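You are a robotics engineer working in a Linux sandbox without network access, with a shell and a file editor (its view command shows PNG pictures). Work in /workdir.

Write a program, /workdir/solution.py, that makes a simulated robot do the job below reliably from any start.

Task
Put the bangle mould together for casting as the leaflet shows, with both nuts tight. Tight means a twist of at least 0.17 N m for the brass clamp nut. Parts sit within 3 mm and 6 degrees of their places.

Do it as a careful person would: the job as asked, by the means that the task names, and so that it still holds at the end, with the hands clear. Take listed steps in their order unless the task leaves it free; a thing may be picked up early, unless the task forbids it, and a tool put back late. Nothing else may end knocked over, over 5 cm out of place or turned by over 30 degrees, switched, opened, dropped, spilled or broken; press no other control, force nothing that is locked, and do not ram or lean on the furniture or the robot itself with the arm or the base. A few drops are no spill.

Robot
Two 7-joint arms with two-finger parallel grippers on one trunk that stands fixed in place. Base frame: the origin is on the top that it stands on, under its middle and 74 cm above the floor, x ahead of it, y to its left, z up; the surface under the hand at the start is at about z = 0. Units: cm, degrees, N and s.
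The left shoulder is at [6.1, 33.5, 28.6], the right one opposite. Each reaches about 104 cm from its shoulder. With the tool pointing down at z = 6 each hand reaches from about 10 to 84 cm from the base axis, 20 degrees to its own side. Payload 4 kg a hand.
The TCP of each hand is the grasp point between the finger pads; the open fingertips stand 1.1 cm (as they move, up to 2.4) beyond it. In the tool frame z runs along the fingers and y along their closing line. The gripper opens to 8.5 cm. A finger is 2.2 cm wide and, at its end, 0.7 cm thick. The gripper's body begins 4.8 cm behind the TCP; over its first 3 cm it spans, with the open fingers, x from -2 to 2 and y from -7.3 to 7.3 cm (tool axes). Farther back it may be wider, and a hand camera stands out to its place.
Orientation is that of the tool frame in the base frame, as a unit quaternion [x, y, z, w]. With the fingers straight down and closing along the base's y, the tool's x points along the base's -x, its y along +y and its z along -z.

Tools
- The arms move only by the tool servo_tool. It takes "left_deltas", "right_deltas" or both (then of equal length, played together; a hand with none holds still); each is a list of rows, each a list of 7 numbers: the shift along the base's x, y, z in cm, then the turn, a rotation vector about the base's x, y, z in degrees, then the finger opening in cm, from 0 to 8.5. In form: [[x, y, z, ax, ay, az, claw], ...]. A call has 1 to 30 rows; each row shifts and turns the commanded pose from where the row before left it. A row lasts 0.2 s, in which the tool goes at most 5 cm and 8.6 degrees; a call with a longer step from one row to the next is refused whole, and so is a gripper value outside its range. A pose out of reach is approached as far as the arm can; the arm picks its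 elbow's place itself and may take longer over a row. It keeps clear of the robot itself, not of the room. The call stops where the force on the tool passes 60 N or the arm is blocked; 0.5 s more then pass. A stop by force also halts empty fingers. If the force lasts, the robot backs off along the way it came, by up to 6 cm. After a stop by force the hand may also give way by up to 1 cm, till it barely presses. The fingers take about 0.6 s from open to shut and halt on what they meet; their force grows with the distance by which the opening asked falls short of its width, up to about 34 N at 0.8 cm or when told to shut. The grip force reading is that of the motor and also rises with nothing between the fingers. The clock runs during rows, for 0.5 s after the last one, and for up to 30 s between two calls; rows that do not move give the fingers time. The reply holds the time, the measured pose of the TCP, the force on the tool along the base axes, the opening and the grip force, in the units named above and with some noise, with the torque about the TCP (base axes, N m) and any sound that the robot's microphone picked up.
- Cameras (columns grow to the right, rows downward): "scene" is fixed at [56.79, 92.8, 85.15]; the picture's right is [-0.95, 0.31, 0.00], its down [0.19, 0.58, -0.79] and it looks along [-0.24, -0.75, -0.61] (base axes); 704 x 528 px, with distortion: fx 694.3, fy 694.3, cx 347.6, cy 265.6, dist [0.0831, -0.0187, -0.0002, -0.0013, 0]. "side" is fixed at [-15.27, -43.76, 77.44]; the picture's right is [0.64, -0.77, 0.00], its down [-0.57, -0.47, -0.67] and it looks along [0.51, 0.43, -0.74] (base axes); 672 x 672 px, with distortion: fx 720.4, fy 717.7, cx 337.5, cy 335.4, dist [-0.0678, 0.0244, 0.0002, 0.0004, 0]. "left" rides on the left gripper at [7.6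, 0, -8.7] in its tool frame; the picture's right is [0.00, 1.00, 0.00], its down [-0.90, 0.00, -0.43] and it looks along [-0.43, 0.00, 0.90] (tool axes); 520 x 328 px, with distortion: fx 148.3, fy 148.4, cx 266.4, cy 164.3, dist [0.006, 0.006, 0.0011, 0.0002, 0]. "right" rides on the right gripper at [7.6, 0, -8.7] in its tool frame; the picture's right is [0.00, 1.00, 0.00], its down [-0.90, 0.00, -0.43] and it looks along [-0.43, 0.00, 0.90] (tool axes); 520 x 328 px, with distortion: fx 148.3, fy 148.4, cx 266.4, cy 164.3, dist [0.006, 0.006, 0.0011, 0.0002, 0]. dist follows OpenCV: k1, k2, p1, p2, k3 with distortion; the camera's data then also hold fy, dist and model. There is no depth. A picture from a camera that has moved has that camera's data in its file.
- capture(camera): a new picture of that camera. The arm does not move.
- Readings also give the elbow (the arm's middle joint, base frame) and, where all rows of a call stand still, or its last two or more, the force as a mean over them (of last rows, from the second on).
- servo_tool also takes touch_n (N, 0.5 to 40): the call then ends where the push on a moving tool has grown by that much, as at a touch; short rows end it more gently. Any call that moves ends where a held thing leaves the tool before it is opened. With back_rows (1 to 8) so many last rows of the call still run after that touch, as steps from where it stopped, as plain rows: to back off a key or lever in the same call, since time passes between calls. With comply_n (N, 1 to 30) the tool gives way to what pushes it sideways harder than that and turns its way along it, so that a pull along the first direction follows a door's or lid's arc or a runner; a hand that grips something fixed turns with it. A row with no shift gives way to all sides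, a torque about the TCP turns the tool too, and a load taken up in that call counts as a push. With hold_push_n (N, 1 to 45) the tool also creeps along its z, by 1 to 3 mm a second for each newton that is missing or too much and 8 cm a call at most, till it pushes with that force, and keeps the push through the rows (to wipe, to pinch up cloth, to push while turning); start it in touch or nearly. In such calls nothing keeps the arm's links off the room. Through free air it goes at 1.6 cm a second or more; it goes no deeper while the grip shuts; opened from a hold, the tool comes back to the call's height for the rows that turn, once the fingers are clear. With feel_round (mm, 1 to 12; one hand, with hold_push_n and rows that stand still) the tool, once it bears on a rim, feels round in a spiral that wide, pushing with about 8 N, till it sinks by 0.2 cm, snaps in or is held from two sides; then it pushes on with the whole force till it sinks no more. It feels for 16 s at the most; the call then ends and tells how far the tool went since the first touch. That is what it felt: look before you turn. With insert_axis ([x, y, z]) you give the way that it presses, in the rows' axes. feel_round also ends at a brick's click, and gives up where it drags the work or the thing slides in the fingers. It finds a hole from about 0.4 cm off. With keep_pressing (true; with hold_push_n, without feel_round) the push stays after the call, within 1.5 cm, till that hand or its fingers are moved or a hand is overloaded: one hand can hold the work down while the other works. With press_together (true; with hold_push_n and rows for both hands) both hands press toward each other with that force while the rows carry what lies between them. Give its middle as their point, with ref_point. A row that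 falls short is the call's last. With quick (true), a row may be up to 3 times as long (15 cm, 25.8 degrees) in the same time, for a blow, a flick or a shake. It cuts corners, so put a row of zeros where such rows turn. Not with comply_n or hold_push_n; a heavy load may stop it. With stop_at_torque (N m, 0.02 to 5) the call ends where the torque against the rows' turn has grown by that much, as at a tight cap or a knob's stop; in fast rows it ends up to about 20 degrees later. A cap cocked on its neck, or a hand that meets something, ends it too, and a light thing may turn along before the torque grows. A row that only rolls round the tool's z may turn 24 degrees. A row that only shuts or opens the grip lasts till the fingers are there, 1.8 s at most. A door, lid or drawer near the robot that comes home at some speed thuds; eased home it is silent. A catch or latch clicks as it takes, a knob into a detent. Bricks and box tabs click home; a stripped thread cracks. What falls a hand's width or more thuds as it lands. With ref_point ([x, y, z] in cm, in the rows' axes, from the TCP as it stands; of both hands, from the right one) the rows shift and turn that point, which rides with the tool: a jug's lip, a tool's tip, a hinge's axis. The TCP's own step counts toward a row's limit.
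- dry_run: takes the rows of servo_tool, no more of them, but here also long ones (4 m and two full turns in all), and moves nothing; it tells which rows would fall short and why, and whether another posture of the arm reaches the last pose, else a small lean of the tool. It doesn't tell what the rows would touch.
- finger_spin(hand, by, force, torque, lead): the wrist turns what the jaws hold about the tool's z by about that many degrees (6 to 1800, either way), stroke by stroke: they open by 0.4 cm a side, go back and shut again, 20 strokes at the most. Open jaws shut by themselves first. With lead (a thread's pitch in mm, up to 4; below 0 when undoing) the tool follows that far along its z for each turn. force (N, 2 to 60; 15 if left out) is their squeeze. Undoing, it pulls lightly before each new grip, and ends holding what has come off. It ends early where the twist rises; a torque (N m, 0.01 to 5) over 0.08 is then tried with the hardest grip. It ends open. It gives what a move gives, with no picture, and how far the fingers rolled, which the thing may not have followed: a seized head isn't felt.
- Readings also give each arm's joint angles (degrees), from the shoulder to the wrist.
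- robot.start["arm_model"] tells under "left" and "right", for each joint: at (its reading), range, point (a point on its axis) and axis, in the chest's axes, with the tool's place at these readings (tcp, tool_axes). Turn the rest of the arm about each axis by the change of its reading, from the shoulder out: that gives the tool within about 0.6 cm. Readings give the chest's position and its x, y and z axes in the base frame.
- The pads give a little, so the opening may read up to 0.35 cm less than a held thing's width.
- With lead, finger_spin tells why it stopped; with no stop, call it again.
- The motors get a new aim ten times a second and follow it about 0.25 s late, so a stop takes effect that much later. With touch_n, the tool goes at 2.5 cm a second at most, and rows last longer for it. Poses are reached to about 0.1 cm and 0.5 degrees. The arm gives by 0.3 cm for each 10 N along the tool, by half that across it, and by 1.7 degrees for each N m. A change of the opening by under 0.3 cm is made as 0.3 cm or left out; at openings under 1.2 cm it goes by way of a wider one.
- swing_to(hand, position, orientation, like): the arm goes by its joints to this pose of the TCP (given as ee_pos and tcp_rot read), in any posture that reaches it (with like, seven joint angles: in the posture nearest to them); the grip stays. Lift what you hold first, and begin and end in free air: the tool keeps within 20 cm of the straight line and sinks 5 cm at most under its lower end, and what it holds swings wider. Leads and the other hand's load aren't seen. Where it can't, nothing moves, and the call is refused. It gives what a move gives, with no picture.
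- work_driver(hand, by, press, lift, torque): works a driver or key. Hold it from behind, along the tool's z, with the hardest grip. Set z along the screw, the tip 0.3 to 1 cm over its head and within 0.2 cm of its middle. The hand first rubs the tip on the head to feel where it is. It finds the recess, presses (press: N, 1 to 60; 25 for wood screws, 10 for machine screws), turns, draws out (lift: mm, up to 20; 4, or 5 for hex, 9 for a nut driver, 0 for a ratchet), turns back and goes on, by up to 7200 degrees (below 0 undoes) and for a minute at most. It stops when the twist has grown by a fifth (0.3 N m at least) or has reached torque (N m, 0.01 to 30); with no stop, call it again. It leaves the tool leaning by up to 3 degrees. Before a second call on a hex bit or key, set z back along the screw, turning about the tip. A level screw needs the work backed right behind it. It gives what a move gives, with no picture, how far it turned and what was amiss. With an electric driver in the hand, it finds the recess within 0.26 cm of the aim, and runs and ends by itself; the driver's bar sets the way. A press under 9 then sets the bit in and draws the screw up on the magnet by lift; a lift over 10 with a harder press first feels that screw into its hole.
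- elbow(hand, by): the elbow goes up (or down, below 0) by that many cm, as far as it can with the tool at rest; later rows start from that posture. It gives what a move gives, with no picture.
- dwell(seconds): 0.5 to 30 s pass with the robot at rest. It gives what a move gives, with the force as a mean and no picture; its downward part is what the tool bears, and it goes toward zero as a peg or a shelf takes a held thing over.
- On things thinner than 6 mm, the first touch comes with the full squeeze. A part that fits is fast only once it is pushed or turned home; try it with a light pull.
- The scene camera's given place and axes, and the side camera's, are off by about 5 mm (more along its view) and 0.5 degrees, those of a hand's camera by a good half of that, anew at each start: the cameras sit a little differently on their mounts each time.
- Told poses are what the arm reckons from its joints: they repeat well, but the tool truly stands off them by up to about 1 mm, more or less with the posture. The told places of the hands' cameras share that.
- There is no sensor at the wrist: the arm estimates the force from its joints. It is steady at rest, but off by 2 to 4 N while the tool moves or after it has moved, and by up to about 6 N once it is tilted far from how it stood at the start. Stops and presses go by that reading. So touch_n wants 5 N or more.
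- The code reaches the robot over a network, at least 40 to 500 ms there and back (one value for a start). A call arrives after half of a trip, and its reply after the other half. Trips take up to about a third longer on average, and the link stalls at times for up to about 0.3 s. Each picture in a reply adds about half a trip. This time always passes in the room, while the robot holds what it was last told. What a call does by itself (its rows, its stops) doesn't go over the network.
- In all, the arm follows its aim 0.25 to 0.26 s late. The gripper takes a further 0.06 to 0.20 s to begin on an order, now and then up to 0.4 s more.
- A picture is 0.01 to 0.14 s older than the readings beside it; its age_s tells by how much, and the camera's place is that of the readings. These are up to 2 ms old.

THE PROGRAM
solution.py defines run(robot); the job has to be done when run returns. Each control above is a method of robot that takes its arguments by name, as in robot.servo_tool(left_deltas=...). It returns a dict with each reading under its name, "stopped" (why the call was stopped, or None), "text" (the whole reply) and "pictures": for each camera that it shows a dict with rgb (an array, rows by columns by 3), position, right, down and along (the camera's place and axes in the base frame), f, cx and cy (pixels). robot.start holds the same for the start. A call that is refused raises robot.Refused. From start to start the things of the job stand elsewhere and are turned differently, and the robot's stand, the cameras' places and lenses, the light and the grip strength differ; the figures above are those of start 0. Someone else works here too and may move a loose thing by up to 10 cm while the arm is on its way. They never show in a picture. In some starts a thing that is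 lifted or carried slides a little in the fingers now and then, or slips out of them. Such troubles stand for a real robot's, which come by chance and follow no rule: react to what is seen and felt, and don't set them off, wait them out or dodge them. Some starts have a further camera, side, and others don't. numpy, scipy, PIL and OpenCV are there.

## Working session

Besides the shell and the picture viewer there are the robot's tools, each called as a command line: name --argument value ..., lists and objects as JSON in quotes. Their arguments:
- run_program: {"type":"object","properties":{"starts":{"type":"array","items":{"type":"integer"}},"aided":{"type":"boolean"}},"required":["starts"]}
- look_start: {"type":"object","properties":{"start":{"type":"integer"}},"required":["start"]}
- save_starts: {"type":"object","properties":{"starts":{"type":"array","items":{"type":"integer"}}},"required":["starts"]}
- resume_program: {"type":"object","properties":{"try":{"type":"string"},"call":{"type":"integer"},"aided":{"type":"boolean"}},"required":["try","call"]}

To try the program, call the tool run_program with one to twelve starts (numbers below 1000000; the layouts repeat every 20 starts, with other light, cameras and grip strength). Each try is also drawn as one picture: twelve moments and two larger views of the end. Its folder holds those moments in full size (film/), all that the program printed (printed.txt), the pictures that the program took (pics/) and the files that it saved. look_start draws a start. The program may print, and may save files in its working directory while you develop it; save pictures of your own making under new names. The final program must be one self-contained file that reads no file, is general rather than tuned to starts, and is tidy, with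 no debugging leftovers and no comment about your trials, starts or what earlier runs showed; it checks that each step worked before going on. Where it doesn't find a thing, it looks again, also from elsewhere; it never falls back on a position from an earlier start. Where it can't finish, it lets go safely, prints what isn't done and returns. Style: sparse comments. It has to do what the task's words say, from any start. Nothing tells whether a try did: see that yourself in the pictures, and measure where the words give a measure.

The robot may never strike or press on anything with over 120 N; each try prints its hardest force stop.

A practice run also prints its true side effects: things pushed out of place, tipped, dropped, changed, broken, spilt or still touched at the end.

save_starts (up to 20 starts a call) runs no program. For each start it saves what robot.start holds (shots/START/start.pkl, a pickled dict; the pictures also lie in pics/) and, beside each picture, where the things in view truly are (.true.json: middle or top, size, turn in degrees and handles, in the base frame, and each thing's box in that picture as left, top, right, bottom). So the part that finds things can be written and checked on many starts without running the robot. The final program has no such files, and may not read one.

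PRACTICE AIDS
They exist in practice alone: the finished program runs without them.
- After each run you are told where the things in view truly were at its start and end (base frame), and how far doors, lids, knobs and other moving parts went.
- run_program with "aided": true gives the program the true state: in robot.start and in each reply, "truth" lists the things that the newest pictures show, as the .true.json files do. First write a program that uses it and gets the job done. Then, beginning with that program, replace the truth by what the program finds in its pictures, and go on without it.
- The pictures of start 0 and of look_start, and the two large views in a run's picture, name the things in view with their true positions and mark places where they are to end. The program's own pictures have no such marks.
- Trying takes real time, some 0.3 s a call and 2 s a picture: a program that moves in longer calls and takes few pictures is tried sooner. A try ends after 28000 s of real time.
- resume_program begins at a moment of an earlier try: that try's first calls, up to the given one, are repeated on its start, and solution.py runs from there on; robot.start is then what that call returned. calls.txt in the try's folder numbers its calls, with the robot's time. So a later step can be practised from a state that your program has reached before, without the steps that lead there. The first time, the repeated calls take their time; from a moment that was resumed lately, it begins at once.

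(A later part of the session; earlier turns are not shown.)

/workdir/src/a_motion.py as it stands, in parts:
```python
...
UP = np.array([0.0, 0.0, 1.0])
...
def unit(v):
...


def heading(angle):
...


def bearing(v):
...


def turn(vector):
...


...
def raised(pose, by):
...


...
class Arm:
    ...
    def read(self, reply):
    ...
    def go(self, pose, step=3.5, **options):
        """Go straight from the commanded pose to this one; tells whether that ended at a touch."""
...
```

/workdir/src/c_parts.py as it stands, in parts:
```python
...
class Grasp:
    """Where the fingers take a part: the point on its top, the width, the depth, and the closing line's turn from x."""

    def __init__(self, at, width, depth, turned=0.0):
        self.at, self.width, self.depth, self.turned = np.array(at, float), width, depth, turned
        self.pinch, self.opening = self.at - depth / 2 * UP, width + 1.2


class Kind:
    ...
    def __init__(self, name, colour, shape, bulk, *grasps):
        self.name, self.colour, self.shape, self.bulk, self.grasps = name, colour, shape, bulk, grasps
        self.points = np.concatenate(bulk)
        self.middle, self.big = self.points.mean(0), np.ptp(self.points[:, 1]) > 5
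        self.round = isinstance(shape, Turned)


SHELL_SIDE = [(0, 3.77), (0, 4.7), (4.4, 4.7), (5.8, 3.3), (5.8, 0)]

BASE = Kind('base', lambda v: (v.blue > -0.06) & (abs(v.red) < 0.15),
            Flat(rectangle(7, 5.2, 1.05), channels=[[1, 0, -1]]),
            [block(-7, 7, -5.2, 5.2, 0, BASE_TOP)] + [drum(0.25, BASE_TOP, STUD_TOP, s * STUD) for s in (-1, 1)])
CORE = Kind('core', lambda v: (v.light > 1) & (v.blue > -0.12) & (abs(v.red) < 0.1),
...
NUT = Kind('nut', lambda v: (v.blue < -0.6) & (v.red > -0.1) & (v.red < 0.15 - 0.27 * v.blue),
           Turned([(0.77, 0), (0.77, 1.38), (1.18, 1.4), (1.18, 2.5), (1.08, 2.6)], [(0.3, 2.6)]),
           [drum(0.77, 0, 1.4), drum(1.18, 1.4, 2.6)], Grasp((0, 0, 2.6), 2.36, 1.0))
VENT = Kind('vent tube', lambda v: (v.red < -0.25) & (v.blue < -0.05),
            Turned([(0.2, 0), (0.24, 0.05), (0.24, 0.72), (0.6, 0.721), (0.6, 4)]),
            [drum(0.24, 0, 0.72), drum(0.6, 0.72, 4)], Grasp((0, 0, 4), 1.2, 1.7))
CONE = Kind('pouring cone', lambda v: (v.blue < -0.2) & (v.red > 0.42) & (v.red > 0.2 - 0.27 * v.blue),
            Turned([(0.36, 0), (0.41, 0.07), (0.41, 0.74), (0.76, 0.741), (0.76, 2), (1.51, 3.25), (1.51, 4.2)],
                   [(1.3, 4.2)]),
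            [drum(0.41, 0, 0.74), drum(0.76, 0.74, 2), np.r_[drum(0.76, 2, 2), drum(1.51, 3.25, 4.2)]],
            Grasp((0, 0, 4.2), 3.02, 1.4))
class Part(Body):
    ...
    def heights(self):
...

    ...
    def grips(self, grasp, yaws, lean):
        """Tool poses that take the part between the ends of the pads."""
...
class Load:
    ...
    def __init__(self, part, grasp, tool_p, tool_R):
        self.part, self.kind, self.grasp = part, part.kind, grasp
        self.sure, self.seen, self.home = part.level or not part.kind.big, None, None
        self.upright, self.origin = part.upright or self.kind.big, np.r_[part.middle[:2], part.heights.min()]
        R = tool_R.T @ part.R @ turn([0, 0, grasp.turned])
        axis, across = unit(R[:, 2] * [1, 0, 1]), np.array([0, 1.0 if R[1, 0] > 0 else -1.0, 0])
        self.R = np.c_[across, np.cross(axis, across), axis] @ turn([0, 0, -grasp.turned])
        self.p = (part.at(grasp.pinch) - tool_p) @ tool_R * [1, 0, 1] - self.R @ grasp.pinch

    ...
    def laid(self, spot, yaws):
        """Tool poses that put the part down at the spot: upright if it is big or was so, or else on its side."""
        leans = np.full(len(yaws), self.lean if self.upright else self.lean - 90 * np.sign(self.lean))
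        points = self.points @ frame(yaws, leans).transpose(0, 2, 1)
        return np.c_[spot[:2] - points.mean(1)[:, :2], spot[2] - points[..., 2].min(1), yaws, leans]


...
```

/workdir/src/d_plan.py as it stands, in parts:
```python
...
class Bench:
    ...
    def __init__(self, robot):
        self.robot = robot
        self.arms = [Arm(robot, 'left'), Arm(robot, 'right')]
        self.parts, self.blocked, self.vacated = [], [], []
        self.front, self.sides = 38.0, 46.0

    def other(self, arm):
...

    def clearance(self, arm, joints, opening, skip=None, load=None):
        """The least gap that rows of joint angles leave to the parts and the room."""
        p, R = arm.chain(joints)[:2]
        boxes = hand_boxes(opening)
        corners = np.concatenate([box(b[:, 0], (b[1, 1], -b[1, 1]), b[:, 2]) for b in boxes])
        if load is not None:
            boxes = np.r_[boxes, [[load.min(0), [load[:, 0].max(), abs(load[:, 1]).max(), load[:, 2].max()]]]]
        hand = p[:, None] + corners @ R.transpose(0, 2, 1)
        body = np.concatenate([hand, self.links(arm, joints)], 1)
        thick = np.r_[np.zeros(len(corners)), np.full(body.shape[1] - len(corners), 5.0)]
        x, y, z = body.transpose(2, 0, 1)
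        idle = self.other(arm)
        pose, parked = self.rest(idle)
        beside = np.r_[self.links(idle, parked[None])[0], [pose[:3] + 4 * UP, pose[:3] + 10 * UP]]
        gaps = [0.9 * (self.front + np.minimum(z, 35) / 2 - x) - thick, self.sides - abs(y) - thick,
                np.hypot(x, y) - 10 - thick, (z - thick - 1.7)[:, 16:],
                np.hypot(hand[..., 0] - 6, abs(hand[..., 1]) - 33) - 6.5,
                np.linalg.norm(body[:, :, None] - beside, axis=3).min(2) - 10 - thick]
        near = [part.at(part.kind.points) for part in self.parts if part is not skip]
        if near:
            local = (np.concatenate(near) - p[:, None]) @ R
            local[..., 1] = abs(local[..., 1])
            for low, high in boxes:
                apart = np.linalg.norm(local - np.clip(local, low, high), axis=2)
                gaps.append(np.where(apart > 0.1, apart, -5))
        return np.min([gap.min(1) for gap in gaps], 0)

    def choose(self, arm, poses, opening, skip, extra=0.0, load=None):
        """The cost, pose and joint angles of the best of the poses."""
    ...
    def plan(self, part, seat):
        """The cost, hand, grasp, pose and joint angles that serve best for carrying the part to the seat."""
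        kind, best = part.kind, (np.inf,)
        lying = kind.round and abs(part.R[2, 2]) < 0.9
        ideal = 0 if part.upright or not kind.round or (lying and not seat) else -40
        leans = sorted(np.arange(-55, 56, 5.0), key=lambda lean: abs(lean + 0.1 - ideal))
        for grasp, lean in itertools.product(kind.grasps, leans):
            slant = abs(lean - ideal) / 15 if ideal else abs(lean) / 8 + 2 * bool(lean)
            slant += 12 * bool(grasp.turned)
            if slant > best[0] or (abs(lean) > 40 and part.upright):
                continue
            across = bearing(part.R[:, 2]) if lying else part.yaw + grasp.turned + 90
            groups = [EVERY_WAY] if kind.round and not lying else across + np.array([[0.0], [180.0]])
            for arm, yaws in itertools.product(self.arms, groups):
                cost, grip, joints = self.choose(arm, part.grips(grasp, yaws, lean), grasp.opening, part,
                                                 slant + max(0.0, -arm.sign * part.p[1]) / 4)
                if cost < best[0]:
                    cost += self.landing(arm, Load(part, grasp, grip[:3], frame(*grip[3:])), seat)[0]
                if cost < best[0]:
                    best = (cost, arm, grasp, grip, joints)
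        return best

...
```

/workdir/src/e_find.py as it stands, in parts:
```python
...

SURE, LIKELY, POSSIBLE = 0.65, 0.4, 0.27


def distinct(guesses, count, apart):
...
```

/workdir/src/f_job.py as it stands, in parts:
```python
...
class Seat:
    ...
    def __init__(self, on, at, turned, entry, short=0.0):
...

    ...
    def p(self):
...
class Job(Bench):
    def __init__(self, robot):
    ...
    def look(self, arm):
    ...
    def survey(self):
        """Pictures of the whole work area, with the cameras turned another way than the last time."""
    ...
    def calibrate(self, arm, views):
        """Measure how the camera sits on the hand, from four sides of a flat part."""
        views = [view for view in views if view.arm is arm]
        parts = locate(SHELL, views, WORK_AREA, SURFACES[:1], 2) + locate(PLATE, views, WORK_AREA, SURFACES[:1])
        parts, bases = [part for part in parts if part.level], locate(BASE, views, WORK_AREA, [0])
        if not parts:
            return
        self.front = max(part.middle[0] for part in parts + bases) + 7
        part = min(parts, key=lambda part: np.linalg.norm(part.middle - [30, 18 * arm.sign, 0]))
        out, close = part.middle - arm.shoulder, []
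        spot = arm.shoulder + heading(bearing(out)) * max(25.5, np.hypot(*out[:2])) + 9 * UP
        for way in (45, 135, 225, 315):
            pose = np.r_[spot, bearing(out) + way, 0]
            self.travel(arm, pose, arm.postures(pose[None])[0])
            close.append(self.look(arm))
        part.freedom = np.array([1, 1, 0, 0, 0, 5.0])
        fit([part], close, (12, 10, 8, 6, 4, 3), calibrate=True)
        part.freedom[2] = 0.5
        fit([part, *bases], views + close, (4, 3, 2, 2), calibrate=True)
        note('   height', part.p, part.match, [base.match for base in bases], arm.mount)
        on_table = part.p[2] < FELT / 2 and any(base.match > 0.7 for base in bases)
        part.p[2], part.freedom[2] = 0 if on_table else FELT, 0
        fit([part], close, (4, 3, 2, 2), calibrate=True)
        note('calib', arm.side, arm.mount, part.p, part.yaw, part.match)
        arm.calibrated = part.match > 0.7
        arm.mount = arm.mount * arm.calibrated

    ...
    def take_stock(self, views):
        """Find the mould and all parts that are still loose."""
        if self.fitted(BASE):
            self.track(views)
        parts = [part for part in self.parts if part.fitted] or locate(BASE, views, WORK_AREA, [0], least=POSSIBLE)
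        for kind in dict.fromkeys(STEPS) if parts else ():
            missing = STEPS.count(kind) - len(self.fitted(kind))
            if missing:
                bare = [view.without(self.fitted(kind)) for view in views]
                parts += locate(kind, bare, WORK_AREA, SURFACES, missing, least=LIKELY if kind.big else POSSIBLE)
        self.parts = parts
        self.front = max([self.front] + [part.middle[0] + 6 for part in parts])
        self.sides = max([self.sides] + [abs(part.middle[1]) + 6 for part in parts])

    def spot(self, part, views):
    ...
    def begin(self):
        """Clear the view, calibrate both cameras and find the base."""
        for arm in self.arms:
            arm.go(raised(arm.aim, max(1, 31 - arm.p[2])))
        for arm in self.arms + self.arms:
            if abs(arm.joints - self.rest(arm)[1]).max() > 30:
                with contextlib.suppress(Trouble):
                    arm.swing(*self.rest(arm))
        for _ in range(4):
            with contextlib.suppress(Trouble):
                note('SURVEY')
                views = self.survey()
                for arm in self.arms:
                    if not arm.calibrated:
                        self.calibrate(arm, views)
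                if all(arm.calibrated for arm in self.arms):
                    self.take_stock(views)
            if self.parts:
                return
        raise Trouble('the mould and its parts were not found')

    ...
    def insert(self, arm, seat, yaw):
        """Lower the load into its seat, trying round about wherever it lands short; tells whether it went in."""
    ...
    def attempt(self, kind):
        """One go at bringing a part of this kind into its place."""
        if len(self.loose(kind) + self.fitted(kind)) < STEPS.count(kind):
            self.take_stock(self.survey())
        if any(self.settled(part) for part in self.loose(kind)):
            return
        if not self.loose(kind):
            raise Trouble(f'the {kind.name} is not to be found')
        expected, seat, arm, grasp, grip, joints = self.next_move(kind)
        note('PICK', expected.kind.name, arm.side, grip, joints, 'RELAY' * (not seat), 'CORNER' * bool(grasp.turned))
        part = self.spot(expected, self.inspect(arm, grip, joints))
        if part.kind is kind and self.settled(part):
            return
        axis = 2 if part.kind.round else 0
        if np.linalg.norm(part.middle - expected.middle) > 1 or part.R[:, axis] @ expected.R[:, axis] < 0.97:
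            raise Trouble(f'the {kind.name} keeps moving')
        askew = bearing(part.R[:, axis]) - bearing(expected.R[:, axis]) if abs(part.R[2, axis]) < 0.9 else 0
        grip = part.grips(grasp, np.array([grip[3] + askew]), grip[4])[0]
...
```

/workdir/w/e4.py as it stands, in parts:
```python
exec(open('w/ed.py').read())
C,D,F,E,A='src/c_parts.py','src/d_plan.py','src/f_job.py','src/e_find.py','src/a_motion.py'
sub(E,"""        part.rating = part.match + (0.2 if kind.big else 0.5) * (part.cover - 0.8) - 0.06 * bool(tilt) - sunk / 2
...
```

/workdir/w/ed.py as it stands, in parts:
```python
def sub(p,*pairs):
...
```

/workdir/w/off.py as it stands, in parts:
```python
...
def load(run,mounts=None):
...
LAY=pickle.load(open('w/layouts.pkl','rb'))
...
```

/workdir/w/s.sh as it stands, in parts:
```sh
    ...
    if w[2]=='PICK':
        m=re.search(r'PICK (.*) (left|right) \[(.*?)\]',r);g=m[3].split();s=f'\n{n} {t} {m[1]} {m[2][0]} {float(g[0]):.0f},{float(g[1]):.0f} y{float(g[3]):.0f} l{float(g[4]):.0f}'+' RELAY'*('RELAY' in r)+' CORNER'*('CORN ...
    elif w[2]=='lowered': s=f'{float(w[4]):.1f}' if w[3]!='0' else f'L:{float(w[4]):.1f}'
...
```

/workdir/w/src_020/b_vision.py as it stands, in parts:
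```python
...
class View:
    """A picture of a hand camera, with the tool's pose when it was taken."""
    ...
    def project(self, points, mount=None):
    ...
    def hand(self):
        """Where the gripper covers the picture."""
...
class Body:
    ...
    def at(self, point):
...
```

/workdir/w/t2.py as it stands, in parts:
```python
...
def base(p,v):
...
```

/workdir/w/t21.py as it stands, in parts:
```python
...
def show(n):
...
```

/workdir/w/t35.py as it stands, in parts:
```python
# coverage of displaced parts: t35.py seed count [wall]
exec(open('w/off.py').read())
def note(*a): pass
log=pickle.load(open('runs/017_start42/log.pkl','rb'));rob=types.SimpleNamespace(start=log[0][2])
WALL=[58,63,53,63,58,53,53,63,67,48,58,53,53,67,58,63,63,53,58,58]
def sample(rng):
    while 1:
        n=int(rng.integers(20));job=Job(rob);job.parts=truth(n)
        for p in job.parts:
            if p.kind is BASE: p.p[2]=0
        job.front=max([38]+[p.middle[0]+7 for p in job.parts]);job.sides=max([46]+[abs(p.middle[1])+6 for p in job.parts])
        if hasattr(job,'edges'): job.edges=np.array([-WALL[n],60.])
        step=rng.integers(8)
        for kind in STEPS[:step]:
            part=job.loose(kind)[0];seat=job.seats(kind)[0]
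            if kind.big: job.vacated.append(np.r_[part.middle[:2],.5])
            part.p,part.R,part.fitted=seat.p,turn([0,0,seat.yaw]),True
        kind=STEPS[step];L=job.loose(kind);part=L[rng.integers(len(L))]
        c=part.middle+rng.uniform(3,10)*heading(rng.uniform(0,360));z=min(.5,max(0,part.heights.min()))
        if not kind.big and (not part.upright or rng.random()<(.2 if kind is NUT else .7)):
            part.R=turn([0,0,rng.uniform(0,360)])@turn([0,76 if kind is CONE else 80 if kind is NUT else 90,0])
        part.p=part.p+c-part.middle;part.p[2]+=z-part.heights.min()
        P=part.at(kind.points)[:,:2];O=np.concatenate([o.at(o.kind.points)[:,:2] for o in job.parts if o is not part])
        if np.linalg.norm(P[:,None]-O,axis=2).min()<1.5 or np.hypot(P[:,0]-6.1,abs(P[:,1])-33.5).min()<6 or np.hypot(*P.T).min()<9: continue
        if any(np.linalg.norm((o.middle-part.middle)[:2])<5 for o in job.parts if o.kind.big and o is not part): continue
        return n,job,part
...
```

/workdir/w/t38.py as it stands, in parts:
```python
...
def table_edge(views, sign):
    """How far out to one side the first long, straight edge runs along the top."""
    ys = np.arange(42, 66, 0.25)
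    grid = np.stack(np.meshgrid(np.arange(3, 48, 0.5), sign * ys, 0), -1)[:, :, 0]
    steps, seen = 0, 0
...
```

View /workdir/w/a.png

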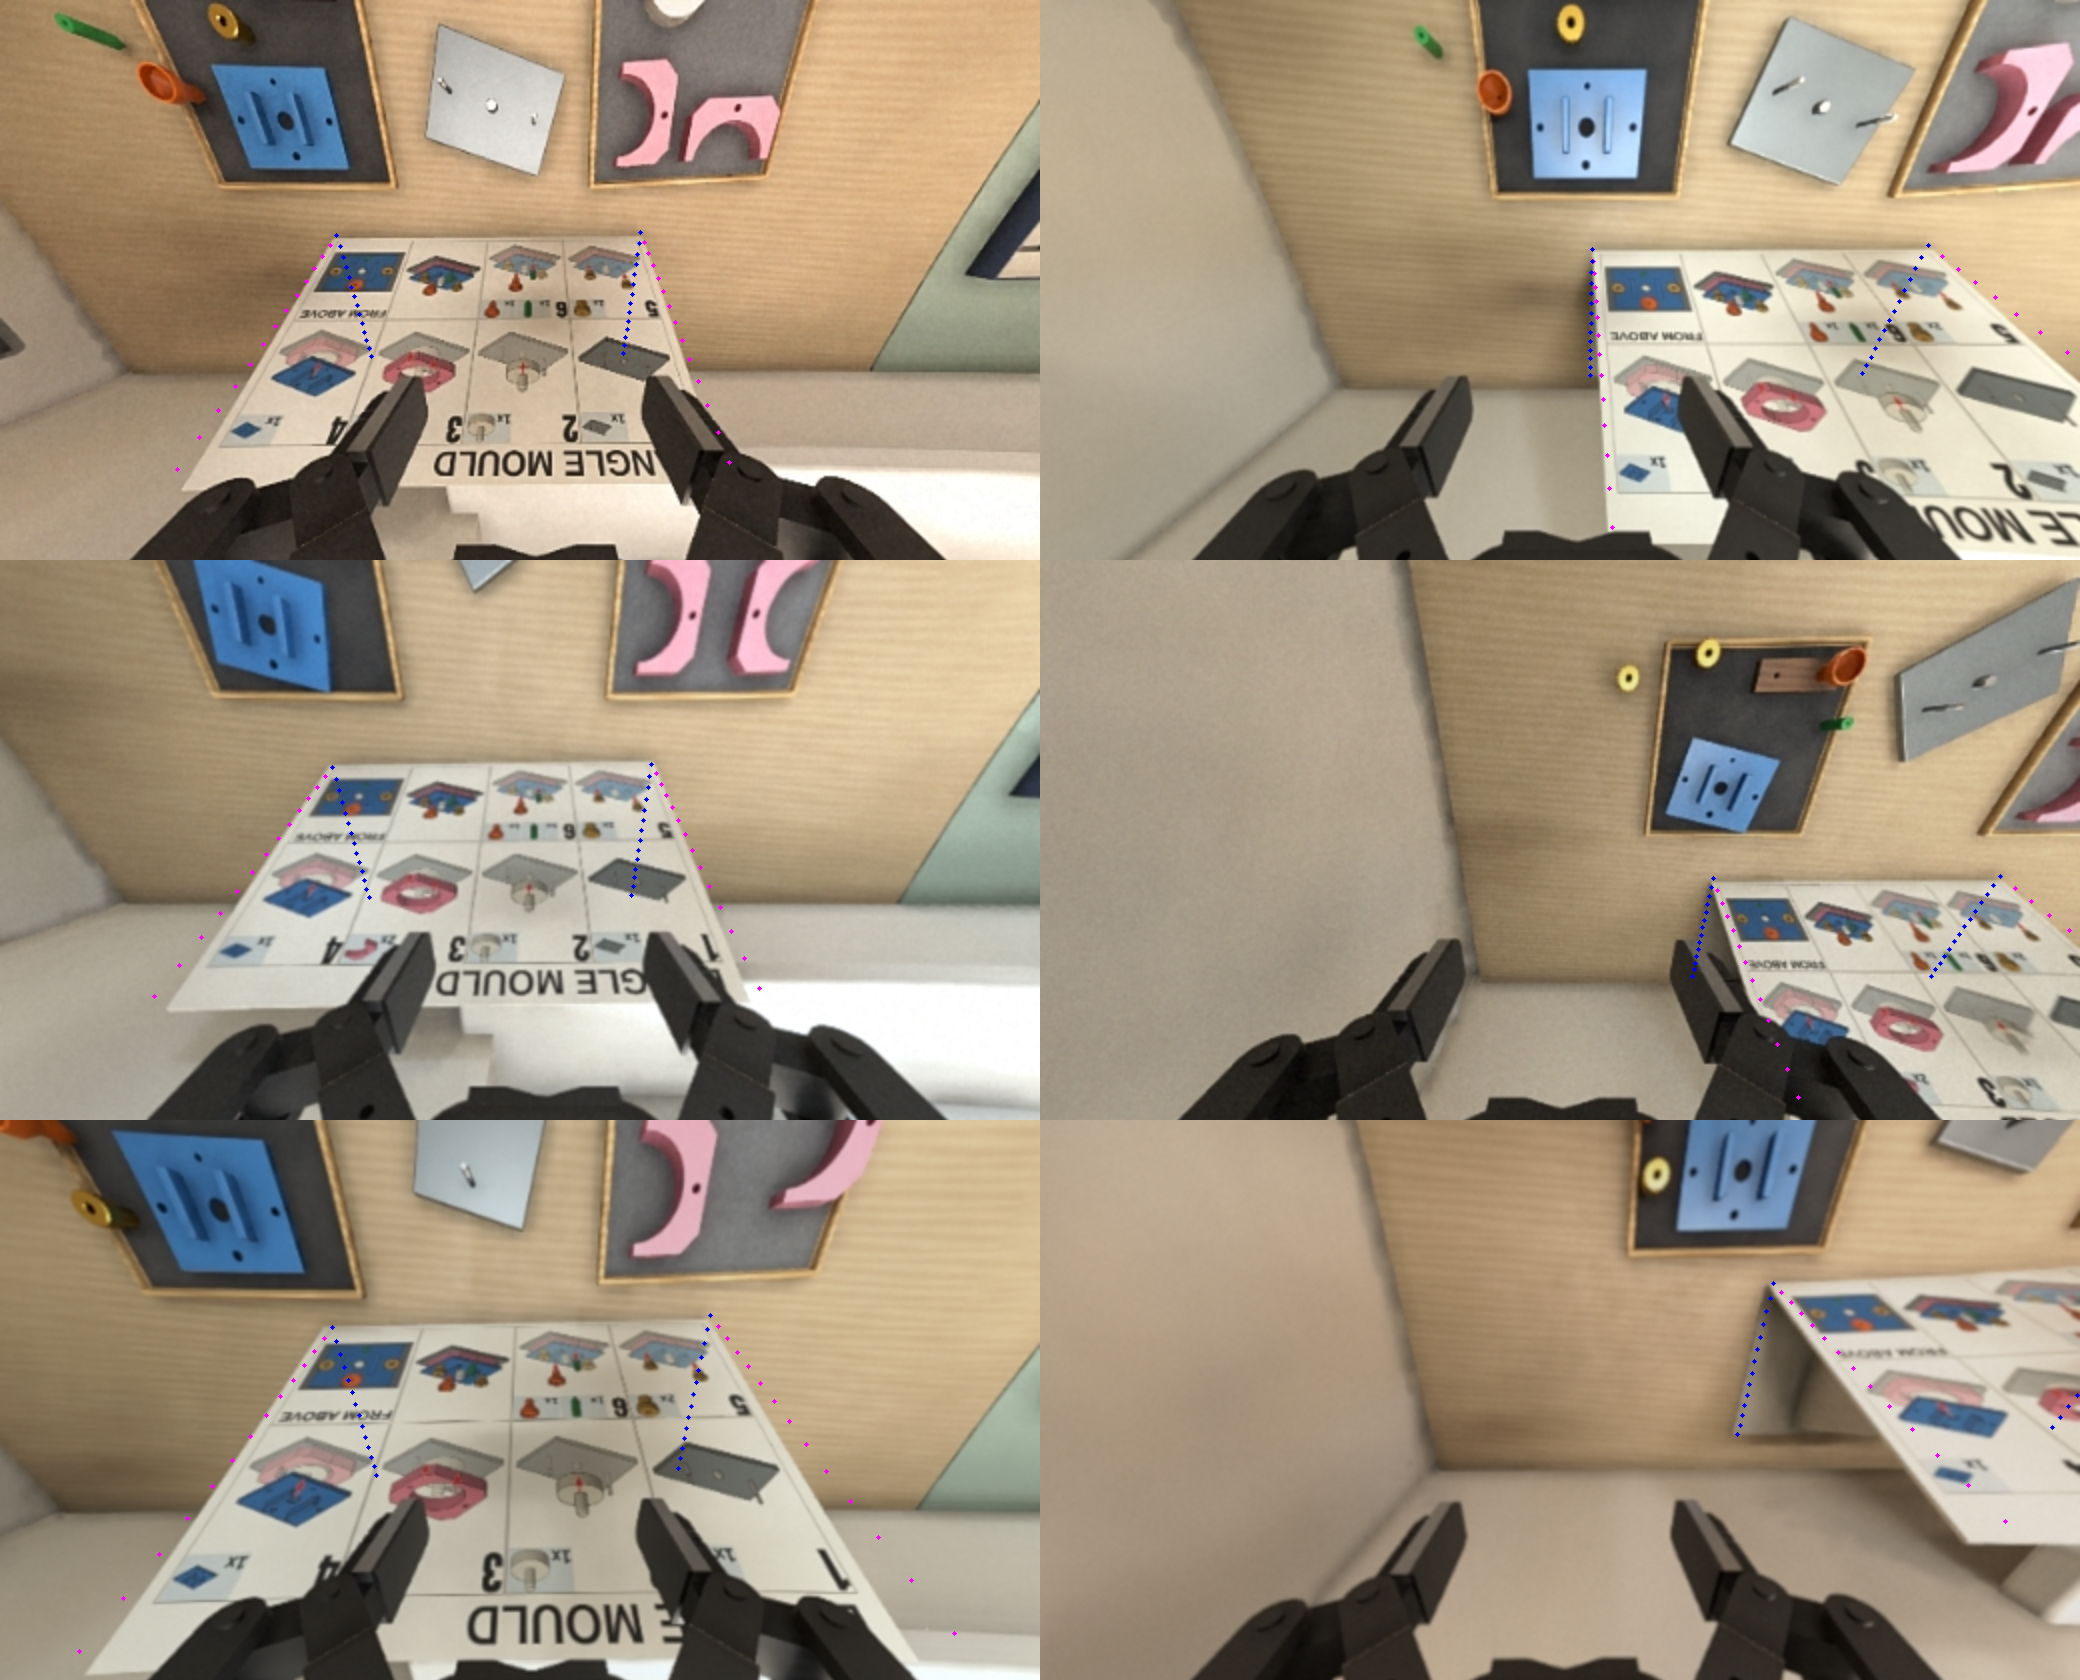

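```bash
cd /workdir; cp -r src w/src_023; cat > /tmp/e.py <<'E'
import sys;sys.path.insert(0,'w')
from ed import *
sub('src/d_plan.py','''        self.front, self.sides = 38.0, 46.0
''','''        self.leaflet, self.sides = np.array([[38.0, -60, 0], [38.0, 60, 0]]), [46.0, 46.0]
''','''        gaps = [0.9 * (self.front + np.minimum(z, 35) / 2 - x) - thick, self.sides - abs(y) - thick,
                np.hypot(x, y) - 10 - thick, (z - thick - 1.7)[:, 16:],
                np.hypot(hand[..., 0] - 6, abs(hand[..., 1]) - 33) - 6.5,
                np.linalg.norm(body[:, :, None] - beside, axis=3).min(2) - 10 - thick]
        near = [part.at(part.kind.points) for part in self.parts if part is not skip]
        if near:
            local = (np.concatenate(near) - p[:, None]) @ R
            local[..., 1] = abs(local[..., 1])
            for low, high in boxes:
                apart = np.linalg.norm(local - np.clip(local, low, high), axis=2)
                gaps.append(np.where(apart > 0.1, apart, -5))
        return np.min([gap.min(1) for gap in gaps], 0)
''','''        foot_x, foot_y, _ = self.leaflet.T
        short, past = np.interp(y, foot_y, foot_x) - x, np.maximum(foot_y[0] - y, y - foot_y[1])
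        limits = [np.maximum(0.9 * (short + z / 2), past) - 1, short + 17, self.sides[0] - y, self.sides[1] + y,
                  np.hypot(x, y) - 10, np.linalg.norm(body[:, :, None] - beside, axis=3).min(2) - 10]
        gaps = [np.min(limits, 0) - thick, (z - thick - 1.7)[:, 16:]]
        obstacles = self.obstacles(skip)
        local = (obstacles[:, :3] - p[:, None]) @ R
        local[..., 1] = abs(local[..., 1])
        for low, high in boxes:
            apart = np.linalg.norm(local - np.clip(local, low, high), axis=2) - obstacles[:, 3]
            gaps.append(np.where(apart > 0.1, apart, -5))
        return np.min([gap.min(1) for gap in gaps], 0)
''','''    def clearance(self, arm, joints''','''    def obstacles(self, skip):
        """Balls (x, y, z, radius) that stand for the parts, the arms' columns and the two ends of the leaflet."""
        end = np.array([(x, 0, z) for z in range(0, 27, 2) for x in np.arange(z / 2, 19, 3)])
        groups = [(part.at(part.kind.points), 0.0) for part in self.parts if part is not skip]
        groups += [(arm.shoulder + np.arange(0, 26, 2)[:, None] * UP, 5.2) for arm in self.arms]
        groups += [(corner + end, 1.2) for corner in self.leaflet]
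        return np.concatenate([np.c_[points, np.full(len(points), radius)] for points, radius in groups])

    def clearance(self, arm, joints''')
open('src/e_find.py','a').write('''

def find_leaflet(views):
    """The two ends of the leaflet's foot, a long step from wood to paper; None if it does not show."""
    ys, xs = np.meshgrid(np.arange(-55, 55, 0.25), np.arange(32, 60, 0.25))
    best, ends = 0.7, None
    for slope in np.arange(-0.16, 0.17, 0.01):
        grid, steps, seen = np.stack([xs + slope * ys, ys, 0 * ys], -1), 0, 0
        for view in views:
            pixels = view.project(grid)
            clear = cv2.erode(view.sample(view.clear, pixels), np.ones((7, 7))) > 0.99
            step = gaussian_filter1d(view.sample(view.blue, pixels), 1.5, axis=0, order=1)
            steps, seen = steps + clear * np.tanh(np.maximum(100 * step, 0) - 0.5), seen + clear
        score = cv2.blur(steps / np.maximum(seen, 1), (4 * LEAFLET_WIDTH, 1))
        if score.max() > best:
            middle, half = grid.reshape(-1, 3)[score.argmax()], np.array([slope, 1, 0]) * LEAFLET_WIDTH / 2
            best, ends = score.max(), np.array([middle - half, middle + half])
    return ends


def table_edge(views, sign):
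    """How far to one side the table's top is seen to run on without a long edge."""
    ys, plain = np.arange(42, 66, 0.25), False
    grid = np.stack(np.meshgrid(np.arange(3, 48, 0.5), sign * ys, 0), -1)[:, :, 0]
    steps, seen = 0, 0
    for view in views:
        pixels = view.project(grid)
        clear = cv2.erode(view.sample(view.clear, pixels), np.ones((9, 1))) > 0.99
        step = gaussian_filter1d(np.log(view.sample(view.rgb, pixels) + 4), 3, axis=0, order=1)
        steps, seen = steps + clear * np.linalg.norm(step, axis=2), seen + clear
    plain = (steps < 0.02 * seen).mean(1) > 0.2
    return ys[np.r_[plain[:-1], False].argmin()] - 0.5
''')
sub('src/e_find.py',"ys, plain = np.arange(42, 66, 0.25), False","ys = np.arange(42, 66, 0.25)",'''SURE, LIKELY, POSSIBLE = 0.65, 0.4, 0.27
''','''SURE, LIKELY, POSSIBLE = 0.65, 0.4, 0.27
LEAFLET_WIDTH = 42
''')
sub('src/f_job.py','''        self.front = max(part.middle[0] for part in parts + bases) + 7
''','','''        self.front = max([self.front] + [part.middle[0] + 6 for part in parts])
        self.sides = max([self.sides] + [abs(part.middle[1]) + 6 for part in parts])
''','','''        """Clear the view, calibrate both cameras and find the base."""
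        for arm in self.arms:
            arm.go(raised(arm.aim, max(1, 31 - arm.p[2])))
''','''        """Measure the room, calibrate both cameras and find the base."""
        views = [View(arm, self.robot.start['pictures'][arm.side]) for arm in self.arms]
        for arm in self.arms:
            arm.go(raised(arm.aim, max(1, 31 - arm.p[2])))
        foot = find_leaflet(views)
        if foot is None:
            foot = find_leaflet([self.look(arm) for arm in self.arms])
        self.leaflet = self.leaflet if foot is None else foot
''','''                views = self.survey()
                for arm in self.arms:
                    if not''','''                views = self.survey()
                self.sides = [max(side, table_edge(views, sign)) for side, sign in zip(self.sides, (1, -1))]
                note('room', self.leaflet.ravel(), self.sides)
                for arm in self.arms:
                    if not''')
sub('w/t35.py',"""        job.front=max([38]+[p.middle[0]+7 for p in job.parts]);job.sides=max([46]+[abs(p.middle[1])+6 for p in job.parts])
        if hasattr(job,'edges'): job.edges=np.array([-WALL[n],60.])
""","""        room(job,n)
""","""        if any(np.linalg""","""        fx,fy,_=job.leaflet.T
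        if (np.maximum(np.interp(P[:,1],fy,fx)-P[:,0],np.maximum(fy[0]-P[:,1],P[:,1]-fy[1]))<1.5).any() or P[:,1].min()<-WALL[n]+1.5: continue
        if any(np.linalg""")
open('w/off.py','a').write('''
WALL=[58,63,53,63,58,53,53,63,67,48,58,53,53,67,58,63,63,53,58,58]
def room(job,n):
    L=[t for t in LAY[n%20] if t['name']=='leaflet'][0];f=np.array(L['centre'])*[1,1,0]-9.65*heading(L['yaw']+90);d=21*heading(L['yaw']+180)
    job.leaflet=np.array([f-d,f+d]);job.sides=[min(65,120-WALL[n%20]),min(65,WALL[n%20]-1)]
''')
E
python /tmp/e.py; cat > w/t37.py <<'E'
exec(open('w/off.py').read())
def starts():
    for n in range(20): yield n,pickle.load(open(f'shots/{n}/start.pkl','rb'))
    done=set()
    for d in sorted(glob.glob('runs/*')):
        n=int(d.split('start')[1])
        if n<20 or n in done or not os.path.exists(d+'/log.pkl') or not os.path.exists(d+'/pics/000_left.png'): continue
        s=pickle.load(open(d+'/log.pkl','rb'))[0][2]
        if s['t']>0: continue
        done.add(n)
        for h in('left','right'): s['pictures'][h]['rgb']=cv2.imread(f'{d}/pics/000_{h}.png')[...,::-1]
        yield n,s
E=[]
for n,s in starts():
    job=Job(types.SimpleNamespace(start=s));room(job,n)
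    E.append((find_leaflet([View(a,s['pictures'][a.side]) for a in job.arms])-job.leaflet)[:,:2].ravel())
print(len(E),np.min(E,0),np.max(E,0))
E
python w/t37.py; cat w/t20.py; (python w/t35.py 1 500 > w/o1.txt &) ; timeout 560 python w/t35.py 2 500 > w/o2.txt; cat w/o1.txt w/o2.txt
```

```text
54 [-0.648 -0.55  -0.753 -0.524] [0.362 1.065 0.668 1.072]
exec(open('w/off.py').read())
log=pickle.load(open('runs/017_start42/log.pkl','rb'));rob=types.SimpleNamespace(start=log[0][2])
print(rob.start['arm_model']['left']['range'])
def note(*a): pass
for n in map(int,sys.argv[1:]) if len(sys.argv)>1 else range(20):
    job=Job(rob);job.parts=truth(n)
    for p in job.parts:
        if p.kind is BASE: p.p[2]=0
    job.front=max([38]+[p.middle[0]+6 for p in job.parts]);job.sides=max([46]+[abs(p.middle[1])+6 for p in job.parts])
    out=[]
    for kind in STEPS:
        try:
            part,seat,arm,grasp,grip,joints=job.next_move(kind)
            out.append(f'{kind.name[:4]} {arm.side[0]}{grip[4]:.0f}'+' CORNER'*bool(grasp.turned))
            if not seat:
                L=arm.load=Load(part,grasp,grip[:3],frame(*grip[3:]));L.home=grip,joints;job.travel=lambda *a:0;job.set_down=lambda arm,pose:L.follow(pose[:3],frame(*pose[3:]));job.shift(arm);arm.load=None
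                part,seat,arm,grasp,grip,joints=job.next_move(kind);out[-1]+=f' RELAY {arm.side[0]}{grip[4]:.0f} {bool(seat)}';seat=seat or job.seats(kind)[0]
        except Trouble as e:
            part=job.loose(kind)[0];out.append(f'{kind.name[:4]} FAIL{part.middle}');seat=job.seats(kind)[0]
        if kind.big: job.vacated.append(np.r_[part.middle[:2],.5])
        part.p,part.R,part.fitted=seat.p,turn([0,0,seat.yaw]),True
    print(n,' | '.join(out))
187 10 vent tube [ 16.1 -40.    0.6] ax-102 yaw-102 1.3s
476 5 nut [10.6  1.3  1.9] up yaw48 3.8s
2 of 500
45 5 nut [14.1 -1.3  1.6] ax-94 yaw-94 3.7s
113 11 vent tube [ 12.8 -22.5   0.6] ax-33 yaw-33 1.7s
145 10 vent tube [ 15.  -33.2   0.6] ax91 yaw91 1.4s
338 2 nut [ 19.2 -28.1   1.6] ax-144 yaw-144 3.6s
360 11 vent tube [ 17.5 -36.7   0.6] ax133 yaw133 2.0s
368 14 nut [ 17.9 -32.7   1.6] ax-76 yaw-76 2.0s
403 10 vent tube [ 13.9 -29.8   0.6] ax169 yaw169 2.1s
7 of 500
```

```bash
cd /workdir; cat > w/t40.py <<'E'
exec(open('w/off.py').read())
def note(*a): pass
log=pickle.load(open('runs/017_start42/log.pkl','rb'));rob=types.SimpleNamespace(start=log[0][2])
job=Job(rob);room(job,10);arm=job.arms[1]
kind={'v':VENT,'n':NUT,'c':CONE}[sys.argv[1]];g=kind.grasps[0]
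for d in (7.5,9,11,13,16):
    row=[]
    for b in (-60,-20,20,60):
        c=arm.shoulder+d*heading(b);s=''
        for ax in range(0,360,20):
            R=turn([0,0,ax])@turn([0,{VENT:90,NUT:80,CONE:76}[kind],0]);part=Part(kind,c-R@kind.middle,R);part.p[2]-=part.heights.min();job.parts=[part]
            res='#'
            for ch,sk in (('.',[0]),('2',[20,-20]),('3',[35,-35]),('e',[90]),('E',[70,110])):
                yaws=np.array([ax+k+h for k in sk for h in(0,180)],float)
                poses=np.concatenate([part.grips(g,yaws,l) for l in np.arange(-55,56,5.)])
                if np.isfinite(job.choose(arm,poses,g.opening+2*(ch!='.'),part)[0]): res=ch;break
            s+=res
        row.append(s)
    print(d,*row,flush=True)
E
python w/t40.py v > w/o1.txt & python w/t40.py c; wait; cat w/o1.txt; python w/t40.py n
```

```text
7.5 23EeE#######eE#32. ..23ee32.23Eee32.. ....23ee32.23ee32. 2...23eeeE32.23ee3
9 ..EeE#3#.23Eeee32. ....e32....23e32.. .....232.....232.. .....2ee32....2ee.
11 ..23ee32..22eee32. ....22......222... .....22.......2... .....2e22.....232.
13 ...2ee32....23e32. .....2........2... .................. .....22.......22..
16 ...23e32....23ee2. .....2........2... .................. .....22.......22..
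7.5 .3Ee########eeE32. ...3ee32#23Eee32.. .....3ee32#23ee3.. ....23eeeE32#23ee3
9 ..2ee#3#..23eee32. ....232.....2332.. .....22.......22.. .....2e32.....2e2.
11 ..23ee32..223ee32. ....22......222... .....22.......2... .....2322.....232.
13 ...2ee32....23e32. .....2........2... .................. .....22.......22..
16 ...23e32....23ee2. .....2........2... .................. .....22.......22..
7.5 2#Ee########eE#32. ..2eee22.223ee32.. ....2ee322.223ee2. 2....3eee322.23eee
9 .2Eee#32..3Eeee32. ...2e32.....3e32.. .....23.......32.. .....3ee3.....2ee2
11 ..23ee32..223ee32. ....232.....2232.. .....22.......2... .....2322.....232.
13 ...2ee32....23e32. .....2........22.. .................. .....22.......22..
16 ...23ee2....23ee3. .....2........2... .................. .....22.......22..
```

```bash
cd /workdir; cat > /tmp/e.py <<'E'
import sys;sys.path.insert(0,'w')
from ed import *
sub('src/c_parts.py','''    def __init__(self, at, width, depth, turned=0.0):
        self.at, self.width, self.depth, self.turned = np.array(at, float), width, depth, turned
        self.pinch, self.opening = self.at - depth / 2 * UP, width + 1.2
''','''    def __init__(self, at, width, depth, turned=0.0, slack=1.2):
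        self.at, self.width, self.depth, self.turned = np.array(at, float), width, depth, turned
        self.pinch, self.opening, self.endwise = self.at - depth / 2 * UP, width + slack, turned == 90
''','''        self.round = isinstance(shape, Turned)
''','''        self.round = isinstance(shape, Turned)

    def makeshifts(self):
        """Grasps that only serve to shift a round part that lies on its side: askew, or by its ends."""
        first, length = self.grasps[0], self.shape.height
        return (*(Grasp(first.at, first.width, first.depth, by, 1.2 + abs(by) / 12) for by in (-20, 20, -35, 35)),
                Grasp(length / 2 * UP, length, 0, 90, 1.6))
''','''        R = tool_R.T @ part.R @ turn([0, 0, grasp.turned])
        axis, across = unit(R[:, 2] * [1, 0, 1]), np.array([0, 1.0 if R[1, 0] > 0 else -1.0, 0])
        self.R = np.c_[across, np.cross(axis, across), axis] @ turn([0, 0, -grasp.turned])
''','''        self.R = tool_R.T @ part.R
        if not grasp.endwise:
            axis = unit(self.R[:, 2] * [1, 0, 1])
            across = np.array([0, 1.0 if self.R[1] @ heading(grasp.turned) > 0 else -1.0, 0])
            self.R = np.c_[across, np.cross(axis, across), axis] @ turn([0, 0, -grasp.turned])
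''','''        leans = np.full(len(yaws), self.lean if self.upright else self.lean - 90 * np.sign(self.lean))
''','''        on_side = 0.0 if self.grasp.endwise else self.lean - 90 * np.sign(self.lean)
        leans = np.full(len(yaws), self.lean if self.upright else on_side)
''')
sub('src/d_plan.py','''        for grasp, lean in itertools.product(kind.grasps, leans):
''','''        grasps = kind.grasps + (kind.makeshifts() if lying and not seat else ())
        for grasp, lean in itertools.product(grasps, leans):
''','''            slant += 12 * bool(grasp.turned)
''','''            slant += 8 * bool(grasp.turned) + abs(grasp.turned) / 10
''','''            across = bearing(part.R[:, 2]) if lying else part.yaw + grasp.turned + 90
''','''            across = grasp.turned + (bearing(part.R[:, 2]) if lying else part.yaw + 90)
''')
sub('src/f_job.py',"'CORNER' * bool(grasp.turned))","f'CORNER{grasp.turned:.0f}' * bool(grasp.turned))")
sub('w/s.sh',"""' CORNER'*('CORNER' in r)""","""(' TURNED'+r.split('CORNER')[1] if 'CORNER' in r else '')""")
sub('w/t20.py',"""job.front=max([38]+[p.middle[0]+6 for p in job.parts]);job.sides=max([46]+[abs(p.middle[1])+6 for p in job.parts])""","room(job,n)")
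E
python /tmp/e.py; python w/t35.py 1 500 187,476; python w/t35.py 2 500 45,113,145,338,360,368,403; cat w/nospin.py; w/s.sh 023_start52 | tail -8 | cut -c1-400; ls runs/023_start52
```

```text
187 10 vent tube [ 16.1 -40.    0.6] ax-102 yaw-102 7.4s 23.1 right -35 [  16.489  -40.584    2.741 -137.456   40.   ]
476 5 nut [10.6  1.3  1.9] up yaw48 5.5s
1 of 500
45 5 nut [14.1 -1.3  1.6] ax-94 yaw-94 8.7s 22.2 right 90 [ 14.351  -1.186   3.263 175.736  15.   ]
113 11 vent tube [ 12.8 -22.5   0.6] ax-33 yaw-33 7.9s 23.4 left 20 [ 13.918 -23.151   2.732 166.979   5.   ]
145 10 vent tube [ 15.  -33.2   0.6] ax91 yaw91 6.6s 22.4 right -20 [ 15.256 -31.175   2.741 251.424  40.   ]
338 2 nut [ 19.2 -28.1   1.6] ax-144 yaw-144 5.3s 18.0 right -35 [  19.162  -28.466    3.313 -179.221   25.   ]
360 11 vent tube [ 17.5 -36.7   0.6] ax133 yaw133 4.5s 17.5 right 20 [ 17.205 -36.061   2.866 152.503  30.   ]
368 14 nut [ 17.9 -32.7   1.6] ax-76 yaw-76 6.6s 20.0 right -35 [  18.381  -32.551    3.215 -111.084   40.   ]
403 10 vent tube [ 13.9 -29.8   0.6] ax169 yaw169 5.5s 19.2 right 35 [ 13.423 -29.29    2.796 203.934  35.   ]
0 of 500


def _skip(self):
    for nut in self.fitted(NUT): nut.tight = True
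Job.tighten = _skip
#133 310.9 half shell l 30,32 y186 l5 L:0.0 P:0.44 
#173 378.6 plate r 30,-15 y180 l0 #197 CH [0.12 0. 0. ] -1.3 0.83  L:0.1 
#207 440.6 nut r 25,-6 y210 l0 L:-0.1 
#240 495.1 nut r 29,-30 y150 l5 L:-0.0 
#273 548.3 SPIN right N4.64/0.54 N4.09/0.54 
#297 790.5 SPIN right N4.58/0.43 N4.02/0.43 
#321 1024.7 vent tube r 28,-25 y195 l5 L:0.7 #350 CH [0.02 0. 0.33] 0.0 0.71  0.3 0.4 -0.4 
#366 1095.4 pouring cone r 18,-30 y195 l30 #372 !the pouring cone keeps moving #372 !no hand can take the pouring cone where it is
calls.txt
debug.txt
film
film.png
log.pkl
pics
printed.txt
solution.py
```

```bash
cd /workdir; head -50 w/grab.py w/st.py w/replay.py w/x8.py w/x7.py; ls w/st; grep -a "calib\|^ *locate pouring" runs/023_start52/debug.txt | tail -8; tail -30 runs/023_start52/printed.txt
```

```text
==> w/grab.py <==
# grab.py RUN CALL : save the job's state after that call, by replaying the run with its own code
import sys;exec(open('w/replay.py').read())
run,upto=sys.argv[1],int(sys.argv[2]);g,job=replay(run,upto)
S=dict(start=job.robot.start,front=job.front,sides=job.sides,vacated=job.vacated,
 parts=[(p.kind.name,p.p,p.R,p.fitted,p.shifted) for p in job.parts],
 arms=[dict({k:v for k,v in vars(a).items() if k not in('robot','load')},load=a.load and dict({k:v for k,v in vars(a.load).items() if k not in('part','kind')},i=job.parts.index(a.load.part))) for a in job.arms])
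os.makedirs('w/st',exist_ok=True);pickle.dump(S,open(f'w/st/{run}_{upto}.pkl','wb'))

==> w/st.py <==
exec(open('w/off.py').read())
def note(*a): pass
KN={k.name:k for k in K.values()}
def state(name):
    s=pickle.load(open(f'w/st/{name}.pkl','rb'));job=Job(types.SimpleNamespace(start=s['start']))
    for n,p,R,f,sh in s['parts']:
        q=Part(KN[n],p,R);q.fitted,q.shifted=f,sh;job.parts.append(q)
    for a,d in zip(job.arms,s['arms']):
        L=d.pop('load');vars(a).update(d)
        if L: a.load=Load.__new__(Load);vars(a.load).update(L);a.load.part=job.parts[L['i']];a.load.kind=a.load.part.kind
    job.front,job.sides,job.vacated=s['front'],s['sides'],s['vacated'];return job

==> w/replay.py <==
import sys,glob,pickle,types,os,time
class Done(BaseException): pass
class Replay:
    class Refused(Exception): pass
    def __init__(s,run,upto=10**9):
        d='runs/'+run;s.log=pickle.load(open(d+'/log.pkl','rb'));s.start=s.log[0][2];s.i=0;s.upto=upto
        f=[f for f in sorted(glob.glob(d+'/pics/*.png'),key=lambda f:int(f.split('/')[-1].split('_')[0])) if '/000_' not in f]
        s.files=f[-sum(len(o['pictures']) for _,_,o in s.log[1:]):]
    def __getattr__(s,name):
        def call(**kw):
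            import cv2
            s.i+=1
            if s.i>=len(s.log) or s.i>s.upto: raise Done('end')
            n,k,o=s.log[s.i]
            if n!=name: raise Done(f'mismatch {s.i} {n} {name}')
            o=dict(o);o['pictures']={c:dict(p,rgb=cv2.imread(s.files.pop(0))[...,::-1]) for c,p in o['pictures'].items()}
            return o
        return call
def replay(run,upto=10**9,own=True,quiet=True):
    g={}
    src=open(f'runs/{run}/solution.py').read().split("_log = open('debug.txt'")[0] if own else ''.join(open(f).read() for f in sorted(glob.glob('src/*.py')))
    exec(compile(src,'sol','exec'),g);g['np'].set_printoptions(suppress=True,precision=2,linewidth=170)
    r=Replay(run,upto);g['note']=(lambda *a:None) if quiet else (lambda *a:print(r.i,*a));job=g['Job'](r)
    try: job.assemble()
    except (Done,g['Trouble']) as e: print('stopped',r.i,repr(e))
    return g,job

==> w/x8.py <==


def run(robot):
    B = Bench(robot)
    for arm in B.arms:
        arm.go(raised(arm.pose, max(1, 31 - arm.p[2]))); arm.swing(*B.rest(arm))
    for arm in B.arms:
        B.look(arm)
        for y in (19, 4):
            pose = np.array([26, y * arm.sign, 22, 180, 0.]); arm.swing(pose, arm.postures(pose[None])[0]); B.look(arm)
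        if arm.sign > 0: arm.swing(*B.rest(arm))
    robot.dwell(seconds=.5)

==> w/x7.py <==


import types
K={'mould base plate':BASE,'mould core':CORE,'pink half shell':SHELL,'blue mould plate':PLATE,'brass clamp nut':NUT,'green vent tube':VENT,'orange pouring cone':CONE}
def topart(t):
    k=K[t['name']];R=turn([0,0,t['yaw']]);c=np.array(t['centre'],float)
    if t['tilt']>20: R=turn([0,0,t['yaw']+90])@turn([0,t['tilt'],0])
    return Part(k,c-R@[2.9*(k is SHELL),0,t['size'][2]/2],R)

class Seat:
    def __init__(self, on, at, yaw, entry, short=0.0):
        self.on, self.at, self.turn, self.entry, self.short = on, np.array(at, float), yaw, entry, short
    p = property(lambda self: self.on.at(self.at))
    yaw = property(lambda self: self.on.yaw + self.turn)

class Job(Bench):
    def of(self, kind):
        return [p for p in self.parts if p.kind is kind]

    def calibrate(self, arm, part):
        centre = part.at(part.kind.points.mean(0))
        out = centre - arm.shoulder
        spot = arm.shoulder + heading(bearing(out)) * max(25.5, np.hypot(*out[:2])) + 9 * UP
        views = []
        for k in (-135, -45, 45, 135):
            pose = np.r_[spot, bearing(out) + 180 + k, 0]
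            self.travel(arm, pose, arm.postures(pose[None])[0])
            views.append(self.look(arm))
        part.freedom = np.array([1, 1, 0, 0, 0, 5.])
        fit([part], views, (12, 10, 8, 6, 4, 3, 2, 2), True)
        arm.calibrated = True
        print('calib', arm.side, arm.mount, part.p, part.yaw, part.match)

    def aside(self, arm, pose, joints):
        poses = np.array([pose + np.r_[7 * heading(pose[3] + k), 0, 0] for k in (0, 45, -45, 90, -90)])
        angles = arm.reach(poses, joints)
        cost = strain(angles) + [0, .5, .5, 1, 1] + 10 * (self.clearance(arm, angles, 8.5) < 1)
        return poses[cost.argmin()], angles[cost.argmin()]

    def pick(self, part, seats):
        arm, grip, joints, seat = self.plan(part, seats, self.arms[1:])
        print('PICK', part.kind.name, arm.side, grip, joints)
        hover, before = raised(grip, 6), part.yaw
        self.travel(arm, *self.aside(arm, hover, joints))
        views = [self.look(arm)]
        arm.go(hover, claw=part.kind.opening)
        views.append(self.look(arm))
        old = part.p.copy()
        part.freedom = np.array([1, 1, .3, 0, 0, 0 if part.kind.round else 5.])
        fit([part], views, (4, 3, 2, 2))
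019_start45_274.pkl
019_start51_315.pkl
019_start54_336.pkl
calib left [ 0.    0.6  -0.03  0.21 -0.1  -0.04] [30.84 20.71  0.5 ] 96.0431776759755 0.9708048158085458
calib right [-0.3   0.25  0.24 -0.16  0.46 -0.26] [ 29.78 -14.99   0.5 ] -89.89724683384354 0.8943058206007874
   locate pouring cone [ 16.97 -30.01   2.26] t0 y0.0 r0.78 m0.77 c0.81; [ 16.97 -30.01   2.27] t0 y0.0 r0.78 m0.77 c0.81;
   locate pouring cone [ 13.39 -36.87   1.01] t76 y117.2 r0.59 m0.60 c0.78; [ 12.53 -36.16   0.95] t76 y8.8 r0.34 m0.42 c0.62;
Stopped, as no hand can take the pouring cone where it is. Not done: fit a pouring cone, look the mould over.
```

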